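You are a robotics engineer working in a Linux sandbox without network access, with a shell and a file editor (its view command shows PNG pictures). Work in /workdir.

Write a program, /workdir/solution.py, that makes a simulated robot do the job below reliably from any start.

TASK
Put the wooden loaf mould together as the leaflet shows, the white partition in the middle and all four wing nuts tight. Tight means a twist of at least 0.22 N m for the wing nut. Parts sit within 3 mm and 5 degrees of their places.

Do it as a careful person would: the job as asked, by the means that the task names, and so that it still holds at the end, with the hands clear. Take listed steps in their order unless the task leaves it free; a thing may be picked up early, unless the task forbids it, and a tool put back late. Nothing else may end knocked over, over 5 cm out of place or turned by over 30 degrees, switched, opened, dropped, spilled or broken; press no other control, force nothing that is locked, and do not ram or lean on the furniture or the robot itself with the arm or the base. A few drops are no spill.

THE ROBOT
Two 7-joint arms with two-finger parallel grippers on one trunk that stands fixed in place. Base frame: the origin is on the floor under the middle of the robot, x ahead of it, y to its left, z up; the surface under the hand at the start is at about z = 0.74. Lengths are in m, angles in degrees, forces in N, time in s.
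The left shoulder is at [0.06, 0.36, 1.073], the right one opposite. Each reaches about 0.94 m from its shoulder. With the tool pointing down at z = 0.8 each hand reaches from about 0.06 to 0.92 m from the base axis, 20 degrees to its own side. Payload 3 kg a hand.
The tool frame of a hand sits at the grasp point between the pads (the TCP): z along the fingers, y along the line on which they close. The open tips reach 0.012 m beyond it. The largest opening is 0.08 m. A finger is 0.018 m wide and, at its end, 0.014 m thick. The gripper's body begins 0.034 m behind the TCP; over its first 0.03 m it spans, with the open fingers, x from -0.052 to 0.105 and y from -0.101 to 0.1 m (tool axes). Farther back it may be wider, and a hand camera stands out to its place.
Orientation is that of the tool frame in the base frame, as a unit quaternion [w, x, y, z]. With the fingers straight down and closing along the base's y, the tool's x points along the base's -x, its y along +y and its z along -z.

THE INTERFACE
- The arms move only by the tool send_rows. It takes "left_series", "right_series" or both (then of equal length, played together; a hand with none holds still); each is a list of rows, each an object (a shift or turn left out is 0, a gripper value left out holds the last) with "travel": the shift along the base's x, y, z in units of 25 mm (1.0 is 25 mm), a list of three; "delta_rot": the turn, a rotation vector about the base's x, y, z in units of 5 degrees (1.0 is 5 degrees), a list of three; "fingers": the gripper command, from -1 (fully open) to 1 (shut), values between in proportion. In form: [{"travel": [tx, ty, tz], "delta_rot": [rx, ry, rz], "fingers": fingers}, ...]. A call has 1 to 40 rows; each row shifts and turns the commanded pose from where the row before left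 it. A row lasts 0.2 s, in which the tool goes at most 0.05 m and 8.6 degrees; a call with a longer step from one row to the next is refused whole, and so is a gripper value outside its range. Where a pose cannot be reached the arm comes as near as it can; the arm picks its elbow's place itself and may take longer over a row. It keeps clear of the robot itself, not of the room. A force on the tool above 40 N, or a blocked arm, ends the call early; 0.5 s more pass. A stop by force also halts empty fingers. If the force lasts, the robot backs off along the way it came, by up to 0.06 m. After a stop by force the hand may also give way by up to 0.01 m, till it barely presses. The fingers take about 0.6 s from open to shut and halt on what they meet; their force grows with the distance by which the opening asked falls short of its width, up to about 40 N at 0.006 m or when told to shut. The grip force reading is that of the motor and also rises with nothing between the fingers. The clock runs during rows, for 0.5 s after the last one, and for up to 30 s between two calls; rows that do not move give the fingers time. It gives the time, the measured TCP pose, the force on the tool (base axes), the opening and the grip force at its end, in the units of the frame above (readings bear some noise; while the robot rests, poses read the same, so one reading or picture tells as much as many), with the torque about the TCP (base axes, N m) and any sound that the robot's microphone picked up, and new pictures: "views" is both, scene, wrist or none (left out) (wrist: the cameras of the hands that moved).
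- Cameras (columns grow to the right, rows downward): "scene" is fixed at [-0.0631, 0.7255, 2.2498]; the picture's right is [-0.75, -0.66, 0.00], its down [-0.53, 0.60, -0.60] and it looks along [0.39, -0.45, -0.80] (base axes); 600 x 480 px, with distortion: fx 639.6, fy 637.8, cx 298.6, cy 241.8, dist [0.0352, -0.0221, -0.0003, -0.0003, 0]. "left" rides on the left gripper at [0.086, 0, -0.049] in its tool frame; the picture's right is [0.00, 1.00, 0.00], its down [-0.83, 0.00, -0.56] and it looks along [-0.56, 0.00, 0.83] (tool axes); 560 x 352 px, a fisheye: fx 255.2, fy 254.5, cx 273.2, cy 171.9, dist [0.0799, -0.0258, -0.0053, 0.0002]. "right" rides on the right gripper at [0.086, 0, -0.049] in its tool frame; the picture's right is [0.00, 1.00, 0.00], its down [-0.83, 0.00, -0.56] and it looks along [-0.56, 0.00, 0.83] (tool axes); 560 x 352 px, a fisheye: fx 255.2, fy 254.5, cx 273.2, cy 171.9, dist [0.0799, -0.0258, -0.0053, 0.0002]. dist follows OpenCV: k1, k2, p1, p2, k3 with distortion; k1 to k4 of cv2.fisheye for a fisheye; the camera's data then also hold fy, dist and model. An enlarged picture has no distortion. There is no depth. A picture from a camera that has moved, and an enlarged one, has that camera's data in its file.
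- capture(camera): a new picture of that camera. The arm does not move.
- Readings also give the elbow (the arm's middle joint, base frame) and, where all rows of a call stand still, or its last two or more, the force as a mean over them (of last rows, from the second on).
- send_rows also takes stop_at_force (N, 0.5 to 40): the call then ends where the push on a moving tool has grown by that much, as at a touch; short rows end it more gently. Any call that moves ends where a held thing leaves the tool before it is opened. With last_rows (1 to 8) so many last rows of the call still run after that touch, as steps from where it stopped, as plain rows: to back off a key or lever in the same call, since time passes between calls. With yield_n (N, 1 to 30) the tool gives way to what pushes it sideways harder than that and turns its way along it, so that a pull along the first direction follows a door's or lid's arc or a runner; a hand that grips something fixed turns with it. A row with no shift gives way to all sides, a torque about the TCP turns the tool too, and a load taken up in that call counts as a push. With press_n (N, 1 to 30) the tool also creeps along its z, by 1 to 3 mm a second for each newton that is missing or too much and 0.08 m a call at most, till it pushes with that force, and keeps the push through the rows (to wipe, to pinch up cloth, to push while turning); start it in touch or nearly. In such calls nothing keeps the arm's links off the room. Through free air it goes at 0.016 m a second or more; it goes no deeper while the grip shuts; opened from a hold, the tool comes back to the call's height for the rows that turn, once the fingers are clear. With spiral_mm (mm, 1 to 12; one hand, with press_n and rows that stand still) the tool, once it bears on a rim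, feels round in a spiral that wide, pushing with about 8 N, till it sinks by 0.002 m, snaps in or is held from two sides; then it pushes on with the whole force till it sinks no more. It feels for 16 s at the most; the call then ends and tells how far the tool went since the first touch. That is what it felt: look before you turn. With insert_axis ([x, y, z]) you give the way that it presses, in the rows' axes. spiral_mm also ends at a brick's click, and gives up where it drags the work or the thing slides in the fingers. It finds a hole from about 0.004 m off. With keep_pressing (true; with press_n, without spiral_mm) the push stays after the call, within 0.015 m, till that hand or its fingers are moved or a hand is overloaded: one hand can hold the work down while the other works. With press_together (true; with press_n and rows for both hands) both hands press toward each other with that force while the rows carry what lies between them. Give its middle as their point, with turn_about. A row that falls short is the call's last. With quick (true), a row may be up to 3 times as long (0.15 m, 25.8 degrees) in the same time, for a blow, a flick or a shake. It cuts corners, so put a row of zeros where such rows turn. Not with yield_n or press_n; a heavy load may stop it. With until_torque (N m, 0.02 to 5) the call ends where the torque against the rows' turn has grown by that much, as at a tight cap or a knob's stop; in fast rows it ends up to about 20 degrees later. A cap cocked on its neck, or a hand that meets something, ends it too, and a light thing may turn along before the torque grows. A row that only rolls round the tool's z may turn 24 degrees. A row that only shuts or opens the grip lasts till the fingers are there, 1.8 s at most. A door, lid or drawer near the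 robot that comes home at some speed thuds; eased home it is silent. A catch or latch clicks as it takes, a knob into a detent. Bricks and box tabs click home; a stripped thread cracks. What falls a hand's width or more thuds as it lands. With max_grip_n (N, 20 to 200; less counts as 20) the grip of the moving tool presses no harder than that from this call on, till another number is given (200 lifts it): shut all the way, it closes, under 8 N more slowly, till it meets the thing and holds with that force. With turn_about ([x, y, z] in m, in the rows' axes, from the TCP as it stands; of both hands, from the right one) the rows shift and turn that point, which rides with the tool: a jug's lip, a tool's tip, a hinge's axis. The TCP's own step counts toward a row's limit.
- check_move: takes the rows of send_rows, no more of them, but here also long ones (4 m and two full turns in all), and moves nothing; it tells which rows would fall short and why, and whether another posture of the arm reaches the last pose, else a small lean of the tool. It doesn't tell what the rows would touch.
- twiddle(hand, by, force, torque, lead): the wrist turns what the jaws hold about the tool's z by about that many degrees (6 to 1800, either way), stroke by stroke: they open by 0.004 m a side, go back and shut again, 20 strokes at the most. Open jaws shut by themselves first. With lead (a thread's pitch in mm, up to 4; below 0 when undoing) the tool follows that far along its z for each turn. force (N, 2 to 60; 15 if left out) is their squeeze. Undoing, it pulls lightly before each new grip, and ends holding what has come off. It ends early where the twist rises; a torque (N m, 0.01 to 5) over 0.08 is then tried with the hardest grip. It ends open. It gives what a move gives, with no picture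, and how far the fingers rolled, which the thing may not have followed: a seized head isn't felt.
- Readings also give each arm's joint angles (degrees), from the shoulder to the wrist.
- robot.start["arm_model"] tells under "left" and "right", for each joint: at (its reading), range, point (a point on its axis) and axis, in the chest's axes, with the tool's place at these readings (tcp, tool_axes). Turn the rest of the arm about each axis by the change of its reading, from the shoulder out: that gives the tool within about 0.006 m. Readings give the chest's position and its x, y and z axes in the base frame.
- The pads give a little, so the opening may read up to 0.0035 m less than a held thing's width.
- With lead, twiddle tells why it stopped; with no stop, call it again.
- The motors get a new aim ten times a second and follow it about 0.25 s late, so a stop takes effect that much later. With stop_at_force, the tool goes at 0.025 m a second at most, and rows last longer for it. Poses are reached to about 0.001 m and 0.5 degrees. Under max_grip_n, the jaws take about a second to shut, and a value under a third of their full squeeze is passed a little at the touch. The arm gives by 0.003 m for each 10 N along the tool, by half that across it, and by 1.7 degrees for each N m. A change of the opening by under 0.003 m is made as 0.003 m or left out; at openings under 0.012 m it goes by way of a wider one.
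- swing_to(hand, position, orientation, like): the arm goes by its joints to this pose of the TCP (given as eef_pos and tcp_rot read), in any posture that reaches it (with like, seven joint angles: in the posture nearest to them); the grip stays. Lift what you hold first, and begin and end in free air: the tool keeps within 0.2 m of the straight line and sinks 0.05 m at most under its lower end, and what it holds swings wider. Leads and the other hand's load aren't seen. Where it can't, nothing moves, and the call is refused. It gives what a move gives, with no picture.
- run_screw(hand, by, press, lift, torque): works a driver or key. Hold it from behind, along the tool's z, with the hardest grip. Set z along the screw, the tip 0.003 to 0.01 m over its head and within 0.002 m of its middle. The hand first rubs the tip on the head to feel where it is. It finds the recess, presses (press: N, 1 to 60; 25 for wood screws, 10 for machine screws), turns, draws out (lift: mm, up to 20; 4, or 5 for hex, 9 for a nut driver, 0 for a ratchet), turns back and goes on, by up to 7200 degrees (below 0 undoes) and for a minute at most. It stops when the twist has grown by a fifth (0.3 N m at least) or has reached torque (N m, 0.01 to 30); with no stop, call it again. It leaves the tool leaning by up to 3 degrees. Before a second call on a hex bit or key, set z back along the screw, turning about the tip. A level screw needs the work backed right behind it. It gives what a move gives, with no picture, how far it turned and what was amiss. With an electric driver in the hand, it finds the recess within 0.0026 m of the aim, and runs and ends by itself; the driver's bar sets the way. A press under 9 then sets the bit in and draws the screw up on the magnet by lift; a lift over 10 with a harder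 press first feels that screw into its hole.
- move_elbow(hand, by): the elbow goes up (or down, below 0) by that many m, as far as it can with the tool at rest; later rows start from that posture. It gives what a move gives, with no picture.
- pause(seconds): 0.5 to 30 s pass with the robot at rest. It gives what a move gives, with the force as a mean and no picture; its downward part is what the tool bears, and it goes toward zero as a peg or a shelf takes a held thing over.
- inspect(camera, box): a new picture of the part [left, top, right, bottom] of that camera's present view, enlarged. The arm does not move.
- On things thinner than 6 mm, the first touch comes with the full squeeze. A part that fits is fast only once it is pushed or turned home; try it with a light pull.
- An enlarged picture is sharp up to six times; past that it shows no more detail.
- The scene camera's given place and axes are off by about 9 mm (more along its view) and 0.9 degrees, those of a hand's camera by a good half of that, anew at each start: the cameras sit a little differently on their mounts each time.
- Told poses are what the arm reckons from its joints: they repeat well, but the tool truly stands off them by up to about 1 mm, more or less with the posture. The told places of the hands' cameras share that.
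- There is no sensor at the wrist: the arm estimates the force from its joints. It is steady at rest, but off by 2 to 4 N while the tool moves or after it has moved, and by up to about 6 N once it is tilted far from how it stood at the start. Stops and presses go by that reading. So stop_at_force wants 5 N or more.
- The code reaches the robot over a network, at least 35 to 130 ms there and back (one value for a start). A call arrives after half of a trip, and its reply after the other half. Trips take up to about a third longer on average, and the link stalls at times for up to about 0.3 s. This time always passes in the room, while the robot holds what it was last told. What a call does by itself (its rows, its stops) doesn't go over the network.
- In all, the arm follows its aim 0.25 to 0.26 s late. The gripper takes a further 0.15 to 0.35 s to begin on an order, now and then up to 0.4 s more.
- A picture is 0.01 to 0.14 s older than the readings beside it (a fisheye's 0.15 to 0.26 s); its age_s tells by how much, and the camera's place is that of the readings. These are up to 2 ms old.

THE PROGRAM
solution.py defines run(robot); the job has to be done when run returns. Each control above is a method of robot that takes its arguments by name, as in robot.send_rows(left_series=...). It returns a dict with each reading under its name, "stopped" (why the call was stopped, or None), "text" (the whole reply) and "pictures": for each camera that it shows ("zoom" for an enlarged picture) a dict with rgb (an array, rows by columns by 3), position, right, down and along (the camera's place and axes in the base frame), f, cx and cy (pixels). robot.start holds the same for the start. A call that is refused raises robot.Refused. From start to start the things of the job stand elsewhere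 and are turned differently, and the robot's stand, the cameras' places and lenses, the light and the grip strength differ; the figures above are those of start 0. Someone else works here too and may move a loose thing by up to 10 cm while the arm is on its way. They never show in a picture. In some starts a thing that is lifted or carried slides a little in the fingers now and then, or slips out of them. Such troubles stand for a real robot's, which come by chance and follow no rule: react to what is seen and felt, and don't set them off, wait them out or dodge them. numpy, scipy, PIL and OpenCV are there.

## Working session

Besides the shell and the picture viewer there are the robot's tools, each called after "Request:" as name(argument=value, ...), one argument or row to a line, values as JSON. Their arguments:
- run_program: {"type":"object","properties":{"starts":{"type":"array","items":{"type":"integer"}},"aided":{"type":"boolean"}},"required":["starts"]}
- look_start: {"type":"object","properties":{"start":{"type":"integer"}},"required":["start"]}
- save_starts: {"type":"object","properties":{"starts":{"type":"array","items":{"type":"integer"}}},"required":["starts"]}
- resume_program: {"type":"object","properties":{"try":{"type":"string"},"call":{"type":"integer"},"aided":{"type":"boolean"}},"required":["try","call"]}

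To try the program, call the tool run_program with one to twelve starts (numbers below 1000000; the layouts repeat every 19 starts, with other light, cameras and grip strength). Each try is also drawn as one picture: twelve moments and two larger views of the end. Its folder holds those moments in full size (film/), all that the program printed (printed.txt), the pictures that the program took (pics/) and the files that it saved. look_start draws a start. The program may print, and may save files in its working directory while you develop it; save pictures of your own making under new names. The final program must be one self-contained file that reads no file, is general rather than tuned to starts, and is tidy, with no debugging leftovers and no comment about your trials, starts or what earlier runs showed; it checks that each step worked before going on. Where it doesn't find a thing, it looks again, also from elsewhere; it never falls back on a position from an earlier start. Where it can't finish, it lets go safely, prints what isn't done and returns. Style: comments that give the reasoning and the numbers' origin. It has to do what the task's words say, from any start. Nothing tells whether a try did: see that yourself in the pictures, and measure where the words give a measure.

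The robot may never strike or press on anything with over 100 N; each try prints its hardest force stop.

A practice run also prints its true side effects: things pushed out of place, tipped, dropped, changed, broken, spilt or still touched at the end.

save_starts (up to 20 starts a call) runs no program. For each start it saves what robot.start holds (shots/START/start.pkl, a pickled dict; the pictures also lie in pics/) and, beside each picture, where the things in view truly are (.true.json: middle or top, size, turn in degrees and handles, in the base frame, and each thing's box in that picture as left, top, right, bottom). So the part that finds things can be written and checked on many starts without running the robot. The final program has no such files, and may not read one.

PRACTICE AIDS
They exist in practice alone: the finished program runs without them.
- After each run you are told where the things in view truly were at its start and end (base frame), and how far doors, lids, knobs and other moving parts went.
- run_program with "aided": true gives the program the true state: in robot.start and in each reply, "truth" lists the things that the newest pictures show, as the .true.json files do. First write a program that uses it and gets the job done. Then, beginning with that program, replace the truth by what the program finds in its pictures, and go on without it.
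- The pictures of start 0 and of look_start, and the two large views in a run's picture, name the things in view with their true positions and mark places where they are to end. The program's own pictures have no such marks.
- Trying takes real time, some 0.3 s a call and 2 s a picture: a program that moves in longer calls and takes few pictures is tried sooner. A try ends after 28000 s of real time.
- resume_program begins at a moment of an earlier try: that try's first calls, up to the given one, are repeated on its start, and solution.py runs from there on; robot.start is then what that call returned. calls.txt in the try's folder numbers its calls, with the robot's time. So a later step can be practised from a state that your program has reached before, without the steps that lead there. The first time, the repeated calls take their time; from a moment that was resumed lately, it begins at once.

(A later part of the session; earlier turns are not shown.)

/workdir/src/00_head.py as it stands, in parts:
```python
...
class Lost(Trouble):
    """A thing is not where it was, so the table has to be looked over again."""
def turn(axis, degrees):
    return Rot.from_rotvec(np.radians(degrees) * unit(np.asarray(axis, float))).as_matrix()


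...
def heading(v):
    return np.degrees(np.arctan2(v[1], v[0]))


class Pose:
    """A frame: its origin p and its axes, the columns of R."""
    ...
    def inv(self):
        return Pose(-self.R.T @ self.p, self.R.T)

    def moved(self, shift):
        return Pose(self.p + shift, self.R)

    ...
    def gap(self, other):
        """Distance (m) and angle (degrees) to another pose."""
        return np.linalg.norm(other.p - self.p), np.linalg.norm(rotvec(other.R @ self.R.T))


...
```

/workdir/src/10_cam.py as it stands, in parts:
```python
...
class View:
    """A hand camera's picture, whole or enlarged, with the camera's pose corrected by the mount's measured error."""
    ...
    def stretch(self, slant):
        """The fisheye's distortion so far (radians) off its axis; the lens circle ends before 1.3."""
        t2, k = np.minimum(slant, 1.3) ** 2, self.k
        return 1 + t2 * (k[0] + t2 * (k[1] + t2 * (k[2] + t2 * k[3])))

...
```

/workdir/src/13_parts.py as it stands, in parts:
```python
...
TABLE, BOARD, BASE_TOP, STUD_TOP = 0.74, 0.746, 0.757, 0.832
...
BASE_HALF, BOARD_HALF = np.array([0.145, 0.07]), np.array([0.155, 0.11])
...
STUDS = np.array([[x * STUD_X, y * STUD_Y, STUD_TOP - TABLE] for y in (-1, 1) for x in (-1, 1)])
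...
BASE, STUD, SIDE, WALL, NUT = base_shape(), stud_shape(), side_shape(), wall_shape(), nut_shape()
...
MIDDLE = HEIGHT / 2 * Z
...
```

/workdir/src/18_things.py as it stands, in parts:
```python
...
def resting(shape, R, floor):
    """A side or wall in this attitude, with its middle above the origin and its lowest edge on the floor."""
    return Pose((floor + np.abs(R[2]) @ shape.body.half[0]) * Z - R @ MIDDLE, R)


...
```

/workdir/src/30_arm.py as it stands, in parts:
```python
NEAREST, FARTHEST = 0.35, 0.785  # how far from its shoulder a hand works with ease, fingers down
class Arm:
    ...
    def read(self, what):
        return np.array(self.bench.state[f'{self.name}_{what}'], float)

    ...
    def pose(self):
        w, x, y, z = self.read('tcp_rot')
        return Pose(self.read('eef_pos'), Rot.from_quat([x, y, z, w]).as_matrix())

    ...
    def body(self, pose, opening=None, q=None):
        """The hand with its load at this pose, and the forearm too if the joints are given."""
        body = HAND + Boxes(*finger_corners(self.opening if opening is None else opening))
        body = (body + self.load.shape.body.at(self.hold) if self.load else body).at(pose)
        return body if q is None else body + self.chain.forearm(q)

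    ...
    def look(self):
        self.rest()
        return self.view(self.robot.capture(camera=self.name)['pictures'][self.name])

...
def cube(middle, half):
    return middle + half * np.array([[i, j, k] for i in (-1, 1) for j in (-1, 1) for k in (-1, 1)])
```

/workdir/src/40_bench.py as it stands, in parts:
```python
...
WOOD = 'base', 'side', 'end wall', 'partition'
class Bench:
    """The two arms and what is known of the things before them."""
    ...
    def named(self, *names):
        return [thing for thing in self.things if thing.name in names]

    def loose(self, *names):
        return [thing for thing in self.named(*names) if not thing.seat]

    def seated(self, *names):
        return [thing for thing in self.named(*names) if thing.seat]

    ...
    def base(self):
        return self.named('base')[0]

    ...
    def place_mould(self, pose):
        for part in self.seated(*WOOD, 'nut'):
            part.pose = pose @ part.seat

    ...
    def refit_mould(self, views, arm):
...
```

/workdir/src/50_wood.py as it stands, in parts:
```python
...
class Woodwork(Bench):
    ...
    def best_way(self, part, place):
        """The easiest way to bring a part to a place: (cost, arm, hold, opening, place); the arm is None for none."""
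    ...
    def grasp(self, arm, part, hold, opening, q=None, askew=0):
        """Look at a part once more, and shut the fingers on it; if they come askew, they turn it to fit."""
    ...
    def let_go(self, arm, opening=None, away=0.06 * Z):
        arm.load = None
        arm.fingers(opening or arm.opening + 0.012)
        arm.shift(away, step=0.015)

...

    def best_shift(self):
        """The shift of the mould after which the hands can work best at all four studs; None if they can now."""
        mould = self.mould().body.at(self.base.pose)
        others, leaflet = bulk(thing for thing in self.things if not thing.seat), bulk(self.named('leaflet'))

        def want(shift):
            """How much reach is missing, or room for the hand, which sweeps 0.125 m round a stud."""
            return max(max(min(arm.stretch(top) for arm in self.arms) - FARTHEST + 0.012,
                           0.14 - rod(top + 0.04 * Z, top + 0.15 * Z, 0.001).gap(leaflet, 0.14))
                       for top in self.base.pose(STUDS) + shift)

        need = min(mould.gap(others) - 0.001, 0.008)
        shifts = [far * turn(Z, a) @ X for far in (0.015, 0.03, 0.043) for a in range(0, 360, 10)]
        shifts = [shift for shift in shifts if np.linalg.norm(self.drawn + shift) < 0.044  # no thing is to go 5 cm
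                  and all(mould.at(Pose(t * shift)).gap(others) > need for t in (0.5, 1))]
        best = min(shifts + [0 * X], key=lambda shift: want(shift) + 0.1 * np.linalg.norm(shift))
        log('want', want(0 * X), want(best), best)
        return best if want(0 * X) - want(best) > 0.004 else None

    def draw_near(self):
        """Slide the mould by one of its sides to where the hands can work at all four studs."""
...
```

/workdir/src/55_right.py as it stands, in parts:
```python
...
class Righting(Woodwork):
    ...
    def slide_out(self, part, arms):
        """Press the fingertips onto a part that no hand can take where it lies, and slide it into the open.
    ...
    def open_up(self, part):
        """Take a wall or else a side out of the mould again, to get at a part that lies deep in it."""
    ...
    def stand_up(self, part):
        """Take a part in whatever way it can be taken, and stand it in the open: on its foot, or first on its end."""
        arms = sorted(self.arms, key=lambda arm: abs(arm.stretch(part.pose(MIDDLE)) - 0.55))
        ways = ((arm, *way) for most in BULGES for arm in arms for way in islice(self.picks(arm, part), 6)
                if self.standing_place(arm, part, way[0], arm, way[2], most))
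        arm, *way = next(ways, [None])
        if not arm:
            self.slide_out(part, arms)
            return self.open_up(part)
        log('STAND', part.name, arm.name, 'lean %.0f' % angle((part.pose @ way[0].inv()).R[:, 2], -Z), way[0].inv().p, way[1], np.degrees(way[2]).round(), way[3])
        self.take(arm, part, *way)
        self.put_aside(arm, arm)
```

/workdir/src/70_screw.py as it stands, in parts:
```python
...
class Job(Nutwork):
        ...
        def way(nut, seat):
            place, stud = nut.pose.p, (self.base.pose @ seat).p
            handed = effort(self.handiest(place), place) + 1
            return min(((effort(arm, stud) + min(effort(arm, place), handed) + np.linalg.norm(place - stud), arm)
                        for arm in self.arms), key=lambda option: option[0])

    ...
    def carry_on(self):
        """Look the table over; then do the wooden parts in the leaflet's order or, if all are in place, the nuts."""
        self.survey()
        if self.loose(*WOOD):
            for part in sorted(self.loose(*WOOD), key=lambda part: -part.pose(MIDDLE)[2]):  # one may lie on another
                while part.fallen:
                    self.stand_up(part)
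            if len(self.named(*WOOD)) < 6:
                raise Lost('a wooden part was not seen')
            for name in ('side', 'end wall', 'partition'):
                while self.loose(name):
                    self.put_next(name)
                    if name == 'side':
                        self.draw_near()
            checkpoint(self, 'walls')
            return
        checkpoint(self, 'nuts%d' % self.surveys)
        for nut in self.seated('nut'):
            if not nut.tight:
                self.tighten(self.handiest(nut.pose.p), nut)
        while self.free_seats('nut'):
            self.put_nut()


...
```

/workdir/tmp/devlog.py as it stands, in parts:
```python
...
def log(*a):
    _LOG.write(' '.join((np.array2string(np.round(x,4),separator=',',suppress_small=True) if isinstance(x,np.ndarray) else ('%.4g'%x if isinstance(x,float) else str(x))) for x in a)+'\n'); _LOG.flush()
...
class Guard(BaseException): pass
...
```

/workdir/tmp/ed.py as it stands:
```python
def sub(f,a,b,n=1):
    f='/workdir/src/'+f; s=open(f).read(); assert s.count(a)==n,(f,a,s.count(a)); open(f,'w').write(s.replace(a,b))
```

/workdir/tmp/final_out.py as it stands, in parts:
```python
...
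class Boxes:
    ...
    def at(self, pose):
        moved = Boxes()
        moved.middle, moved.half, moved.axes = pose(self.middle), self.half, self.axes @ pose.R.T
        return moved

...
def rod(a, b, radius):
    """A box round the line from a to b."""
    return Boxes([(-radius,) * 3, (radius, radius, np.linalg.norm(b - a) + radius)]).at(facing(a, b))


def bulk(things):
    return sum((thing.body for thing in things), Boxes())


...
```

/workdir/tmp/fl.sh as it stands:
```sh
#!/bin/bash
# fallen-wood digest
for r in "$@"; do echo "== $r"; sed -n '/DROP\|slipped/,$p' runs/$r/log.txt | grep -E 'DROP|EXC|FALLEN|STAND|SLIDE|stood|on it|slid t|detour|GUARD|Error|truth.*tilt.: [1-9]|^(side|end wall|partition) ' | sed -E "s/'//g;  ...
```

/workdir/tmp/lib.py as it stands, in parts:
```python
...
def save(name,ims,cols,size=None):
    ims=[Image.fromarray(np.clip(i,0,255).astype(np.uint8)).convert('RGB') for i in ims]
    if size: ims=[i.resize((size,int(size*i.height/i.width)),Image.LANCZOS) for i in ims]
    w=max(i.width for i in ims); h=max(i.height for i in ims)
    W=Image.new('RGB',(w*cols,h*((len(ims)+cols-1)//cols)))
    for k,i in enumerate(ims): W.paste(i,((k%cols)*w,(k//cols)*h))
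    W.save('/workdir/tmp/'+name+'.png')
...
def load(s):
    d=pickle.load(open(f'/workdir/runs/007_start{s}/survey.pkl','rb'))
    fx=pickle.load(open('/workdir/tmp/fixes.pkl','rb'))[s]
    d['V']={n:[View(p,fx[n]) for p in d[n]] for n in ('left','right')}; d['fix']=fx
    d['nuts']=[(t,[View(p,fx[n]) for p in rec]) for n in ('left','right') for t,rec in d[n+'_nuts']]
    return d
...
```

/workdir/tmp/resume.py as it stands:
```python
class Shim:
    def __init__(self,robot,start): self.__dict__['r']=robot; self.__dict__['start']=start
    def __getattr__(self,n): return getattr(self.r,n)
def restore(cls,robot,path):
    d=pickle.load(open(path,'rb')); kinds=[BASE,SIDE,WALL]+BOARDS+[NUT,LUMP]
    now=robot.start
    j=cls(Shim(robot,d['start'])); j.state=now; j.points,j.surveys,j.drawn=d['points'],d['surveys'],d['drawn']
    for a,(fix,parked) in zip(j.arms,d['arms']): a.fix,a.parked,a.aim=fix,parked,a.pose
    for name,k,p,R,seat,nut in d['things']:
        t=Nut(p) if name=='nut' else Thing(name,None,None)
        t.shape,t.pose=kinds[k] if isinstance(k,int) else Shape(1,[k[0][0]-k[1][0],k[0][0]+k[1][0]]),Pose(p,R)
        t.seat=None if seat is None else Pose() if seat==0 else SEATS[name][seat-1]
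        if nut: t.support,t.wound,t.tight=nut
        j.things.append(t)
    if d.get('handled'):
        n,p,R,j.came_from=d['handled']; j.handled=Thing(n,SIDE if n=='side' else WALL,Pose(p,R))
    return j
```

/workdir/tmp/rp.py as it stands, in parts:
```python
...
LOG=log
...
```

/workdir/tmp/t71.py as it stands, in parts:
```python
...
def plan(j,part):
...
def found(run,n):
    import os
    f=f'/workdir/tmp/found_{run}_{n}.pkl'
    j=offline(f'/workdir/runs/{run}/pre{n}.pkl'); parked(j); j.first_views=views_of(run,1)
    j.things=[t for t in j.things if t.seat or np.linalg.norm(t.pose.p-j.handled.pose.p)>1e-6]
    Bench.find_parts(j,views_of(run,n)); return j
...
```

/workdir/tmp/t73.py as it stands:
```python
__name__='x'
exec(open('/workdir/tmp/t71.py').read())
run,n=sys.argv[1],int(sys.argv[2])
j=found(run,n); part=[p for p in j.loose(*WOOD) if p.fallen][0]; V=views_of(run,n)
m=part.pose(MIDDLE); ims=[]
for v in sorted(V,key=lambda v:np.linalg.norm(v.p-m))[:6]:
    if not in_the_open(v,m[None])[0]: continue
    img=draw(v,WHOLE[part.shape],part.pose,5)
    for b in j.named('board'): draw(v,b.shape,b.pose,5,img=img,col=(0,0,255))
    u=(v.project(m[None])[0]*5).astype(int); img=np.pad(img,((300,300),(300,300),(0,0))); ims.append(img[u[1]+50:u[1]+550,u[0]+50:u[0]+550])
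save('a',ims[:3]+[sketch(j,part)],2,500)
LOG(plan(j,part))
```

```bash
cd /workdir; tmp/fl.sh 032_start17 032_start5 | cut -c1-150; grep -h '^CPU' runs/032*/log.txt | cut -c1-60
```

```text
== 032_start17
DROP end wall [0.5751,0.0072,0.8995]
put_next > put_wall > travel > line > send: harness drop
FALLEN end wall [0.5726,0.0115,0.802 ] [ 1.,-0.,-0.] 0.7102
   truth {end wall, [0.573, 0.011, 0.802], yaw: -27.0, tilt: 90, 
STAND end wall left lean 54 [ 0.03  ,-0.    , 0.0593] 0.024 [ 56., 46.,  0., 82.,-45., 87.,-43.] 0
   stood 0.3 t=372.7 [0.6609,0.2276,0.8057] F [-0.7, 1.4,-0.5] T [-0.26,-0.14, 0.07] op 0.0094 q7 -131 
end wall left [0.   ,0.   ,0.053] 0.026 1.136
end wall right [0.   ,0.   ,0.053] 0.026 2.346
   detour 2 3
put_next > take > take > shift > line > send > send > g > call: the end wall slipped out of the fingers
end wall right [0.   ,0.   ,0.053] 0.026 2.326
DROP end wall [ 0.7125,-0.1544, 0.9204]
FALLEN end wall [ 0.7467,-0.2242, 0.7561] [ 0.11,-0.99, 0.04] 0.7937
   truth {end wall, [0.747, -0.224, 0.757], yaw: -97.0, tilt: 87, 
SLIDE end wall right [-0.036, 0.024, 0.   ] 4 lean 0 [  9., 43.,  3., 90., -3., 47.,-47.]
   on it 1.2 t=701.3 [ 0.7473,-0.2238, 0.7747] F [-0.3, 0.4, 0.2] T [ 0.06,-0.01, 0.02] op 0.0000 q7 -47 
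   slid t=703.5 [ 0.7107,-0.2   , 0.7726] F [ 0.6,-3. ,-0.7] T [ 0.38,-0.11,-0.03] op 0.0000 q7 -44 
stand_up > slide_out: the end wall has been slid into the open
FALLEN end wall [ 0.7467,-0.2244, 0.751 ] [0.,1.,0.] 0.7842
   truth {end wall, [0.747, -0.224, 0.751], yaw: 74.0, tilt: 90, 
SLIDE end wall right [0.06 ,0.012,0.   ] 6 lean 0 [  9., 43.,  3., 90., -3., 47.,-77.]
   on it -0.6 t=826.7 [ 0.7466,-0.2243, 0.7678] F [-1.5,-1.6, 2.6] T [ 0.34,-0.03, 0.23] op 0.0000 q7 -77 
   slid t=829.7 [ 0.8067,-0.2148, 0.768 ] F [-3.9,-7.4,10. ] T [ 0.52,-0.03, 0.12] op 0.0000 q7 -78 
FALLEN end wall [ 0.7843,-0.2146, 0.751 ] [ 0.,-1.,-0.] 0.8018
   truth {end wall, [0.785, -0.214, 0.751], yaw: -157.0, tilt: 90, 
STAND end wall right lean 36 [ 0.03 ,-0.014, 0.033] 0.08 [-12., 37., 20.,109., 55., 18., 80.] 0
   stood -0.0 t=975.6 [ 0.7159,-0.2122, 0.8212] F [ 0.1,-3. , 1.3] T [0.15,0.06,0.14] op 0.0649 q7 -123 
STAND end wall right lean 42 [0.015,0.   ,0.056] 0.024 [  21.,  22.,  -6., 124., 121.,  13.,-131.] 0
   stood -1.0 t=1011.1 [0.5337,0.2027,0.8001] F [ 1. ,-0.8, 3.7] T [0.27,0.24,0.14] op 0.0097 q7 -59 
end wall right [0.   ,0.   ,0.053] 0.026 4.117
partition right [0.   ,0.   ,0.053] 0.026 1.601
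DROP partition [ 0.653 ,-0.1009, 0.9202]
FALLEN end wall [ 0.5883,-0.121 , 0.7479] [-0.01, 1.  ,-0.06] 0.7944
   truth {loaf partition, [0.589, -0.121, 0.748], yaw: 83.0, tilt: 86, 
   stood -1.0 t=1216.0 [0.6467,0.1253,0.793 ] F [-0.4,-1.4, 5.5] T [ 0.18,-0.02,-0.04] op 0.0097 q7 -100 
   stood -0.1 t=1252.4 [ 0.7028,-0.2401, 0.7989] F [-0.5,-3.3,-1.3] T [ 0.59,-0.24,-0.16] op 0.0097 q7 9 
   stood -0.1 t=1287.1 [ 0.6136,-0.1882, 0.7987] F [ 1.9, 0.2,-1.2] T [ 0.31, 0.22,-0.06] op 0.0239 q7 -143 
   stood -0.6 t=1329.2 [0.6872,0.1993,0.7993] F [-0.5, 0.7,-3.2] T [-0.1 ,-0.08, 0.13] op 0.0239 q7 18 
stand_up > open_up: no hand can take the partition
FALLEN end wall [ 0.5885,-0.1209, 0.7482] [-0.03,-1.  , 0.08] 0.7687
GUARD stuck
== 032_start5
DROP end wall [0.7014,0.1603,0.9194]
put_next > put_wall > travel > line > send: harness drop
FALLEN end wall [0.6774,0.2125,0.7643] [-0.01, 0.78, 0.62] 0.5559
   truth {end wall, [0.678, 0.214, 0.763], yaw: 79.0, tilt: 52, 
   stood -0.9 t=335.0 [0.6868,0.3149,0.799 ] F [-0.3,-1.3,-1.1] T [ 0.17,-0.05,-0.02] op 0.0240 q7 -11 
   stood -0.7 t=373.5 [0.5753,0.0548,0.7942] F [ 0.1,-1.7,-1.1] T [ 0.24, 0.01,-0.01] op 0.0240 q7 -63 
stand_up > open_up: no hand can take the end wall
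FALLEN end wall [0.6792,0.2152,0.7573] [-0.02, 0.94,-0.34] 0.6575
   truth {end wall, [0.68, 0.216, 0.757], yaw: 94.0, tilt: 70, 
GUARD stuck
CPU 166 wall 1123 {'find_parts': 126, 'find_fallen': 58, 'st
CPU 103 wall 762 {'find_parts': 85, 'find_fallen': 28, 'best
CPU 139 wall 1039 {'find_parts': 85, 'find_fallen': 29, 'bes
CPU 135 wall 943 {'find_parts': 85, 'find_fallen': 30, 'stan
CPU 264 wall 1467 {'find_parts': 186, 'find_fallen': 84, 'st
CPU 131 wall 964 {'find_parts': 97, 'find_fallen': 28, 'stan
CPU 101 wall 557 {'find_parts': 76, 'find_fallen': 29, 'best
CPU 181 wall 1189 {'find_parts': 128, 'find_fallen': 61, 'st
```

```bash
cd /workdir; grep CHECKPOINT runs/032_start17/log.txt runs/032_start5/log.txt | tail -6; python tmp/t73.py 032_start5 2 2>&1 | tail -2; cp tmp/a.png tmp/b.png; python tmp/t73.py 032_start17 7 2>&1 | tail -2; python - <<'E'
from PIL import Image
a,b=Image.open('/workdir/tmp/b.png'),Image.open('/workdir/tmp/a.png'); W=Image.new('RGB',(1500,750)); W.paste(a.resize((750,750)),(0,0)); W.paste(b.resize((750,750)),(750,0)); W.save('/workdir/tmp/a.png')
E
```

```text
runs/032_start17/log.txt:CHECKPOINT pre5 t 708
runs/032_start17/log.txt:CHECKPOINT pre6 t 834.1
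runs/032_start17/log.txt:CHECKPOINT pre7 t 1075
runs/032_start17/log.txt:CHECKPOINT pre8 t 1340
runs/032_start5/log.txt:CHECKPOINT pre2 t 194.4
runs/032_start5/log.txt:CHECKPOINT pre3 t 381.4
   FALLEN end wall [0.6774,0.2125,0.7643] [-0.01, 0.78, 0.62] 0.5559
 | NONE picks [0, 0] NO SLIDE 4s
   FALLEN end wall [ 0.5883,-0.121 , 0.7479] [-0.01, 1.  ,-0.06] 0.7944
 | NONE picks [0, 0] NO SLIDE 6s
```

View /workdir/tmp/a.png

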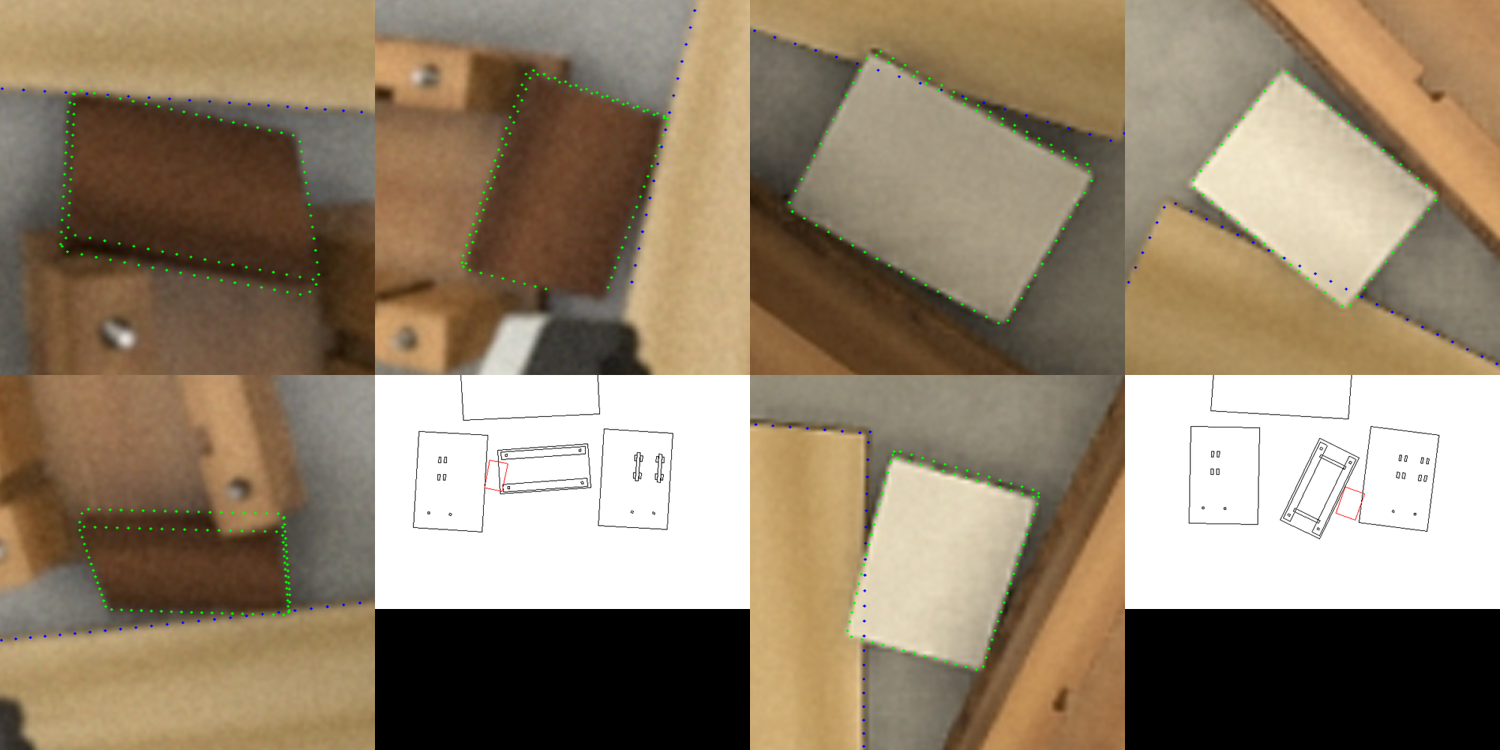

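```bash
cd /workdir; cat > tmp/edit1.py <<'E'
exec(open('/workdir/tmp/ed.py').read())
s=open('/workdir/src/50_wood.py').read()
a=s.index("    def best_shift(self):")
s=s[:a]+'''    def best_shift(self, part=None):
        """The shift of the mould after which the hands can work best; None if little is to be gained.

        They have to work at all four studs, and at the part if one is given.
        """
        mould = self.mould().body.at(self.base.pose)
        others = [thing.body for thing in self.things if not thing.seat]
        leaflet = bulk(self.named('leaflet'))

        def want(shift):
            """How much reach is missing, or room for the hand, which sweeps 0.125 m round a stud."""
            tops = self.base.pose(STUDS) + shift
            reach = [min(max(far - FARTHEST + 0.012, NEAREST - far) for far in (arm.stretch(top) for arm in self.arms))
                     for top in tops]
            room = [0.14 - rod(top + 0.04 * Z, top + 0.15 * Z, 0.001).gap(leaflet, 0.14) for top in tops]
            return max(reach + room) + (0.4 * (0.09 - mould.at(Pose(shift)).gap(part.body, 0.09)) if part else 0)

        def clear(shift):
            corners = self.base.pose(cube(0, np.r_[BASE_HALF, 0])) + shift
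            return min(map(self.inside, corners)) > -0.045 and all(
                mould.at(Pose(t * shift)).gap(other) > min(mould.gap(other) - 0.001, 0.008)
                for other in others for t in (0.25, 0.5, 0.75, 1))

        fars = (0.015, 0.03, 0.043) + ((0.06, 0.08, 0.1, 0.12) if part else ())
        shifts = [far * turn(Z, a) @ X for far in fars for a in range(0, 360, 10)]
        shifts = [shift for shift in shifts if part or np.linalg.norm(self.drawn + shift) < 0.044]
        shifts.sort(key=lambda shift: want(shift) + 0.1 * np.linalg.norm(shift))
        best = next(filter(clear, shifts), 0 * X)
        log('want', want(0 * X), want(best), best)
        return best if want(0 * X) - want(best) > max(0.004, 0.1 * np.linalg.norm(best)) else None

    def draw(self, shift):
        """Slide the mould by one of its sides; False if there is no shift, or no hand can."""
        if shift is None:
            return False
        ways = [(max(self.best_way(side, side.pose.moved(shift)), self.best_way(side, side.pose)), side) for side in self.seated('side')]
        return True
'''
E
grep -h '^want' runs/029*/log.txt runs/032*/log.txt | sort | uniq | tail -22
```

```text
want 0 0 [0.,0.,0.]
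want 0.0005258 0.0005258 [0.,0.,0.]
want 0.000532 0.000532 [0.,0.,0.]
want 0.004202 0.0005366 [0.0026,0.0148,0.    ]
want 0.004424 0.0007618 [0.0026,0.0148,0.    ]
want 0.006983 0.006983 [0.,0.,0.]
want 0.007241 0 [-0.0148, 0.0026, 0.    ]
want 0.008531 0 [-0.0148, 0.0026, 0.    ]
want 0.01062 0.01062 [0.,0.,0.]
want 0.01465 0 [-0.0295, 0.0052, 0.    ]
want 0.02949 0 [-0.0423, 0.0075, 0.    ]
want 0.03394 0 [-0.0423, 0.0075, 0.    ]
want 0.0394 0 [-0.0423, 0.0075, 0.    ]
want 0.04961 0.006747 [-0.0372,-0.0215, 0.    ]
want 0.0516 0.008744 [-0.0404,-0.0147, 0.    ]
```

```bash
cd /workdir; cat > tmp/edit1.py <<'E'
exec(open('/workdir/tmp/ed.py').read())
s=open('/workdir/src/50_wood.py').read()
a=s.index("    def best_shift(self):")
s=s[:a]+'''    def best_shift(self, part):
        """The best shift of the mould for the work at its studs and at a fallen part; None if it gains little."""
        mould, leaflet = self.mould().body.at(self.base.pose), bulk(self.named('leaflet'))
        others = [(thing.body, min(mould.gap(thing.body) - 0.001, 0.008)) for thing in self.things if not thing.seat]

        def want(shift):
            """How much reach is missing, or room for the hand, which sweeps 0.125 m round a stud."""
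            crowded = 0.4 * (0.09 - mould.at(Pose(shift)).gap(part.body, 0.09)) if part else 0
            return crowded + max(max(min(arm.stretch(top) for arm in self.arms) - FARTHEST + 0.012,
                                     0.14 - rod(top + 0.04 * Z, top + 0.15 * Z, 0.001).gap(leaflet, 0.14))
                                 for top in self.base.pose(STUDS) + shift)

        def clear(shift):
            return (min(map(self.inside, self.base.pose(STUDS) + shift)) > -0.026 and all(
                mould.at(Pose(t * shift)).gap(body) > need for body, need in others for t in (0.25, 0.5, 0.75, 1)))

        # The mould stays within 5 cm of where it stood, unless a fallen part can't be got at otherwise.
        shifts = [far * turn(Z, a) @ X for far in (0, 0.015, 0.03, 0.043, 0.06, 0.09, 0.12) for a in range(0, 360, 10)]
        shifts = [shift for shift in shifts if part or not shift.any() or np.linalg.norm(self.drawn + shift) < 0.044]
        best = next(filter(clear, sorted(shifts, key=lambda shift: want(shift) + 0.1 * np.linalg.norm(shift))))
        log('want', want(0 * X), want(best), best)
        return best if want(0 * X) - want(best) > 0.004 else None

    def draw_mould(self, part=None):
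        """Slide the mould by one of its sides to where the hands can work better; False if it stays."""
        shift = self.best_shift(part)
        ways = [(self.best_way(side, side.pose.moved(shift)), side) for side in self.seated('side') if shift is not None]
        (_, arm, hold, opening, _), side = min(ways, key=lambda way: way[0][0], default=([None] * 5, None))
        if arm:
            self.grasp(arm, side, hold, opening)
            start = arm.pose.p
            arm.shift(shift, step=0.004, stop_at_force=20)
            self.drawn = self.drawn + arm.pose.p - start
            self.place_mould(self.base.pose.moved((arm.pose.p - start) * [1, 1, 0]))
            self.let_go(arm)
            self.refit_mould([arm.look()], arm)
        return bool(arm)
'''
open('/workdir/src/50_wood.py','w').write(s)
sub('70_screw.py','self.draw_near()','self.draw_mould()')
sub('55_right.py','''            self.slide_out(part, arms)
            return self.open_up(part)
''','''            self.slide_out(part, arms)
            beside = (np.abs(self.base.pose.inv()(part.pose(MIDDLE))[:2]) > BASE_HALF).any()
            if beside and self.draw_mould(part):
                raise Lost(f'the mould has been drawn away from the {part.name}')
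            return self.open_up(part)
''')
E
python tmp/edit1.py; python tmp/final.py; cat > tmp/t77.py <<'E'
__name__='x'
exec(open('/workdir/tmp/t71.py').read())
for run,n in [('032_start5',2),('032_start17',7),('031_start13',7)][int(sys.argv[1])::2]:
    j=found(run,n); part=[p for p in j.loose(*WOOD) if p.fallen][0]
    t0=time.time(); sh=j.best_shift(part); LOG(run,sh,'%.1fs'%(time.time()-t0),j.drawn)
    if sh is not None:
        LOG([(w[0],w[1] and w[1].name) for w in (j.best_way(s,s.pose.moved(sh)) for s in j.seated('side'))])
        j.place_mould(j.base.pose.moved(sh))
        if abs(part.pose.R[2,1])<0.98: part.pose=resting(WALL,turn(Z,heading(part.pose.R[:,0]))@turn(X,90),0).moved(np.r_[part.pose(MIDDLE)[:2],TABLE])
        LOG(plan(j,part))
E
python tmp/t77.py 0 & python tmp/t77.py 1; wait
```

```text
LONG 1722 121 ways = [(self.best_way(side, side.pose.moved(shift)), side) for side in self.seated('side'
UNUSED const _
UNDEFINED []
2471 lines 129840 chars
   FALLEN end wall [ 0.5883,-0.121 , 0.7479] [-0.01, 1.  ,-0.06] 0.7944
032_start17 [-0.0104, 0.0591, 0.    ] 0.2s [-0.0369,-0.0217, 0.0001]
[(np.float64(1.5184573207453473), 'right'), (np.float64(1.9951754413893183), 'left')]
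 | NONE picks [0, 0] SLIDE right [-0.05  0.    0.  ] n5 lean 0 4s
   FALLEN end wall [0.6774,0.2125,0.7643] [-0.01, 0.78, 0.62] 0.5559
032_start5 [ 0.0193,-0.023 , 0.    ] 0.2s [0.,0.,0.]
[(np.float64(2.092932260043151), 'left'), (np.float64(4.998370589189184), 'left')]
 | NONE picks [0, 0] SLIDE left [0.01 0.06 0.  ] n6 lean 30 2s
   FALLEN end wall [ 0.6227,-0.0992, 0.745 ] [0.,1.,0.] 0.7522
031_start13 [0.  ,0.09,0.  ] 0.2s [-0.0401, 0.0086, 0.    ]
[(np.float64(1.4833878770021018), 'left'), (np.float64(2.2458920074461917), 'left')]
 | r lean 48->-42 ask 0 at [15. 14. 33.] str 2.0 1.4 bulge 0.06 in 0.08 d 0.05 11s | r lean -42->48 ask 0 at [15.  0. 56.] str 2.1 2.0 bulge 0.00 in 0.15 d 0.04 0s
```

```bash
cd /workdir; cat > tmp/edit1.py <<'E'
exec(open('/workdir/tmp/ed.py').read())
sub('50_wood.py','''        ways = [(self.best_way(side, side.pose.moved(shift)), side) for side in self.seated('side') if shift is not None]
''','''        sides = [] if shift is None else self.seated('side')
        ways = [(self.best_way(side, side.pose.moved(shift)), side) for side in sides]
''')
E
python tmp/edit1.py; cat > tmp/res.sh <<'E'
#!/bin/bash
# res.sh RUN N : build a solution that goes on from checkpoint preN (wood only); prints the call to resume from
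cd /workdir
cat tmp/resume.py > tmp/e62.py
cat >> tmp/e62.py <<F
_J=Job
def Job(robot):
    j=restore(_J,robot,'/workdir/runs/$1/${3:-pre}$2.pkl')
    j.first_views=[View(r[0],fix,r[1],r[2]) for r,fix in pickle.load(open('/workdir/runs/$1/survey1.pkl','rb'))]
    return j
_sv=Bench.survey
def _sv2(self):
    try: _sv(self)
    finally:
        for t in self.robot.capture(camera='scene').get('truth',[]):
            if any(w in t['name'] for w in ('side','wall','partition')): log('   truth',{k:v for k,v in t.items() if k not in ('box','size','handles')})
Bench.survey=_sv2
_cp=checkpoint
def checkpoint(j,name):
    _cp(j,name)
    if name=='walls': raise Guard('wood done')
MAX_TROUBLES=7
F
tmp/mk.sh tmp/e62.py
t=$(grep "CHECKPOINT ${3:-pre}$2 " runs/$1/log.txt | awk '{print $4}')
awk -v t=$t '$2<=t+1.5 && $2>=t-2.5' runs/$1/calls.txt; echo "t=$t"
E
chmod +x tmp/res.sh; tmp/res.sh 032_start5 2
```

```text
116 193.4 s send_rows
117 194.4 s pause
t=194.4
```

```bash
cd /workdir && cat tmp/res.sh && wc -l solution.py && ls runs | tail -20
```

```text
#!/bin/bash
# res.sh RUN N : build a solution that goes on from checkpoint preN (wood only); prints the call to resume from
cd /workdir
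cat tmp/resume.py > tmp/e62.py
cat >> tmp/e62.py <<F
_J=Job
def Job(robot):
    j=restore(_J,robot,'/workdir/runs/$1/${3:-pre}$2.pkl')
    j.first_views=[View(r[0],fix,r[1],r[2]) for r,fix in pickle.load(open('/workdir/runs/$1/survey1.pkl','rb'))]
    return j
_sv=Bench.survey
def _sv2(self):
    try: _sv(self)
    finally:
        for t in self.robot.capture(camera='scene').get('truth',[]):
            if any(w in t['name'] for w in ('side','wall','partition')): log('   truth',{k:v for k,v in t.items() if k not in ('box','size','handles')})
Bench.survey=_sv2
_cp=checkpoint
def checkpoint(j,name):
    _cp(j,name)
    if name=='walls': raise Guard('wood done')
MAX_TROUBLES=7
F
tmp/mk.sh tmp/e62.py
t=$(grep "CHECKPOINT ${3:-pre}$2 " runs/$1/log.txt | awk '{print $4}')
awk -v t=$t '$2<=t+1.5 && $2>=t-2.5' runs/$1/calls.txt; echo "t=$t"
2624 solution.py
030_start0
030_start2
030_start25
030_start44
030_start48
030_start50
031_start13
031_start14
031_start16
031_start17
031_start4
031_start6
032_start1
032_start10
032_start13
032_start15
032_start17
032_start18
032_start5
032_start8
```

Request:
resume_program(
  try="032_start5",
  call=117,
  aided=true,
)

```text
start 5: the program ran to its end; ended at 1024 s after 457 calls; force stops 0; side effects: none; picture: runs/033_start5/film.png
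truly, at the start (base frame, m): studded base board middle [0.698, 0.058, 0.786], turned -86.0 degrees; grooved side middle [0.725, 0.422, 0.779], turned 177.0 degrees; end wall middle [0.7, 0.386, 0.779], turned -93.0 degrees; grooved side middle [0.671, -0.162, 0.779], turned -3.0 degrees; end wall middle [0.706, -0.242, 0.779], turned -93.0 degrees; loaf partition middle [0.702, -0.311, 0.779], turned -93.0 degrees; wing nut middle [0.541, 0.396, 0.752], turned 176.0 degrees; wing nut middle [0.736, 0.473, 0.746], turned -98.0 degrees; wing nut middle [0.507, -0.138, 0.747], turned -78.0 degrees; wing nut middle [0.617, -0.254, 0.752], turned 151.0 degrees; left mould parts board middle [0.659, 0.359, 0.749], turned -93.0 degrees; right mould parts board middle [0.666, -0.234, 0.749], turned -93.0 degrees
truly, at the end (base frame, m): studded base board middle [0.716, 0.041, 0.786], turned -85.0 degrees; grooved side middle [0.767, 0.044, 0.79], turned 95.0 degrees; end wall middle [0.707, 0.136, 0.79], turned -85.0 degrees; grooved side middle [0.664, 0.035, 0.79], turned -85.0 degrees; end wall middle [0.723, -0.056, 0.79], turned 95.0 degrees; loaf partition middle [0.716, 0.04, 0.79], turned 95.0 degrees; wing nut middle [0.539, 0.396, 0.752], turned 176.0 degrees; wing nut middle [0.736, 0.473, 0.746], turned -98.0 degrees; wing nut middle [0.507, -0.138, 0.747], turned -78.0 degrees; wing nut middle [0.617, -0.257, 0.752], turned 152.0 degrees; loaf mould leaflet middle [0.966, 0.101, 0.873], turned -87.0 degrees; right mould parts board middle [0.666, -0.234, 0.749], turned -94.0 degrees; left mould parts board middle [0.659, 0.359, 0.749], turned -93.0 degrees
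```

```bash
cd /workdir && cat runs/033_start5/printed.txt | tail -20; tail -60 runs/033_start5/log.txt | cut -c1-220; tmp/res.sh 032_start17 7
```

```text
   hold [-1.6228,-0.0348, 2.4722] [-0.  , 1.68,-0.13] 0.6705 op 0.0096
   [k011]
   refit [ 0.79  ,-0.8371,-0.1925] [-0.  , 0.02, 0.16] 0.5056 410
   [k012]
   refit [ 0.1806,-0.342 ,-0.0315] [ 0.  ,-0.  ,-0.03] 0.5754 140
   [k013]
   [k014]
   refit [-0.7417, 0.7703, 0.5328] [-0.01,-0.01,-0.16] 0.7277 135
   [k015]
   [k016]
   push 0.7 t=930.0 [0.6919,0.1356,0.811 ] F [ 0.2,-0.5, 1.8] T [ 0.06,-0.06,-0.04] op 0.0094 q7 14 stopped in row 13 (l
end wall right [0.   ,0.   ,0.053] 0.026 2.462
   travel t 938 [0.33,0.52,1.08] top 1.08 off 0.7 0.5 elbow 0.09 sunk 0.02 q7 13
   travel t 944.9 [ 0.7051,-0.2421, 0.8887] top 1.10 off 0.8 0.2 elbow 0.22 sunk 0.11 q7 33
   detour 14 5
      leg [ 0.5782,-0.3599, 0.8482] [-1.,-1., 1.,-0.,-1., 1., 0.] 946.4
      leg [ 0.4233,-0.5013, 0.8509] [-3.,-2., 3., 0.,-1., 2., 0.] 947.8
      leg [ 0.5131,-0.4823, 0.9909] [ 0., 1.,-0., 0., 1.,-1.,-0.] 949.4
      leg [ 0.5847,-0.4137, 1.0565] [ 2.,-0.,-2., 0., 0.,-0., 0.] 951.1
      leg [ 0.6535,-0.3238, 0.9934] [-2.,-0., 2.,-0.,-1., 0., 0.] 952.7
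      leg [ 0.7054,-0.2418, 0.8882] [ 1., 0.,-1.,-0., 0.,-0.,-0.] 954.2
   refit [-0.4846, 0.3923, 0.0593] [-0. ,-0. ,-0.1] 0.744 42
   [k017]
   shut t=962.4 [ 0.7049,-0.2404, 0.7996] F [-0.3, 1.9,-0.2] T [-0.24, 0.15, 0.18] op 0.0096 q7 -164 
   hold [-0.1083,-0.204 , 1.6195] [-0.14, 0.08, 0.05] 0.7318 op 0.0096
   [k018]
   travel t 971.4 [ 0.7199,-0.028 , 0.899 ] top 0.92 off 0.3 0.4 elbow 0.06 sunk 0.01 q7 -11
   hold [-0.3608, 0.0181, 0.7779] [0.04,0.36,0.05] 0.7106 op 0.0096
   [k019]
   refit [-0.4685, 0.4908, 0.4726] [ 0.03,-0.01, 0.03] 0.5935 439
   [k020]
   refit [ 0.1928,-0.1147,-0.1974] [-0.01,-0.01, 0.06] 0.607 129
   [k021]
   [k022]
   refit [-0.819 ,-0.1928, 0.6472] [ 0.  ,-0.01,-0.06] 0.8179 137
   [k023]
   [k024]
   push 0.5 t=983.6 [ 0.7239,-0.0559, 0.8105] F [-2.1, 2.4,-0.3] T [-0.38,-0.08, 0.17] op 0.0096 q7 11 stopped in row 13 (r
partition right [0.   ,0.   ,0.053] 0.026 3.28
   travel t 991.5 [ 0.7012,-0.3101, 0.8885] top 0.89 off 0.7 0.6 elbow 0.02 sunk 0.00 q7 4
   refit [ 0.0439, 0.5831,-0.0128] [-0.  ,-0.  ,-0.45] 0.7166 41
   [k025]
   shut t=999.5 [ 0.7013,-0.3114, 0.7988] F [-0.3, 1.1,-0.8] T [-0.16, 0.06, 0.25] op 0.0096 q7 -165 
   hold [ 0.6166,-0.3205,-0.8951] [-0.04,-0.68,-0.33] 0.6005 op 0.0096
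   [k026]
   travel t 1009 [0.7118,0.0663,0.8986] top 0.92 off 0.3 0.1 elbow 0.03 sunk 0.00 q7 -5
   hold [-0.1736,-0.1192,-0.2784] [-0.1 , 0.18, 0.12] 0.7156 op 0.0096
   [k027]
   refit [-0.1491, 0.0949, 0.2949] [-0.05,-0.03,-0.1 ] 0.5641 480
   [k028]
   refit [ 0.3814,-0.0921,-0.5537] [-0.  ,-0.01, 0.07] 0.6205 127
   [k029]
   [k030]
   refit [-0.6471,-0.192 , 0.265 ] [-0.02,-0.01, 0.08] 0.7694 118
   [k031]
   [k032]
   push 1.2 t=1021.4 [0.7158,0.0398,0.8097] F [-3. , 3. , 1.6] T [-0.36,-0.25, 0.11] op 0.0096 q7 23 stopped in row 13 (r
CHECKPOINT walls t 1024
GUARD wood done
CPU 168 wall 957 {'find_parts': 133, 'find_fallen': 74, 'standing_place': 18, 'best_way': 3, 'route': 2, 'look': 1, 'call': 1, '__init__': 0, 'keep': 0, 'zoom': 0, 'dump': 0}
601 1074.2 s send_rows
602 1075.3 s pause
t=1075
```

Request:
resume_program(
  try="032_start17",
  call=602,
  aided=true,
)

```text
start 17: the program ran to its end; ended at 1678 s after 323 calls; force stops 0; side effects: none; picture: runs/034_start17/film.png
truly, at the start (base frame, m): studded base board middle [0.674, -0.002, 0.786], turned -26.0 degrees; grooved side middle [0.676, 0.209, 0.779], turned -1.0 degrees; end wall middle [0.719, 0.311, 0.779], turned -91.0 degrees; grooved side middle [0.676, -0.205, 0.779], turned -7.0 degrees; end wall middle [0.706, -0.287, 0.779], turned -97.0 degrees; loaf partition middle [0.697, -0.356, 0.779], turned -97.0 degrees; wing nut middle [0.633, 0.327, 0.752], turned 53.0 degrees; wing nut middle [0.67, 0.388, 0.752], turned -16.0 degrees; wing nut middle [0.506, -0.266, 0.747], turned 157.0 degrees; wing nut middle [0.554, -0.328, 0.756], turned -22.0 degrees; right mould parts board middle [0.666, -0.277, 0.749], turned -97.0 degrees; left mould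 parts board middle [0.678, 0.281, 0.749], turned -91.0 degrees
truly, at the end (base frame, m): studded base board middle [0.628, 0.024, 0.786], turned -27.0 degrees; grooved side middle [0.65, 0.071, 0.79], turned 153.0 degrees; end wall middle [0.542, 0.068, 0.79], turned 153.0 degrees; grooved side middle [0.604, -0.022, 0.79], turned -27.0 degrees; end wall middle [0.713, -0.019, 0.79], turned -27.0 degrees; loaf partition middle [0.627, 0.025, 0.79], turned -27.0 degrees; wing nut middle [0.633, 0.327, 0.752], turned 53.0 degrees; wing nut middle [0.67, 0.388, 0.752], turned -16.0 degrees; wing nut middle [0.506, -0.266, 0.747], turned 157.0 degrees; wing nut middle [0.554, -0.328, 0.756], turned -22.0 degrees; left mould parts board middle [0.678, 0.281, 0.749], turned -91.0 degrees; right mould parts board middle [0.667, -0.277, 0.749], turned -97.0 degrees; loaf mould leaflet middle [0.974, 0.097, 0.873], turned -94.0 degrees
```

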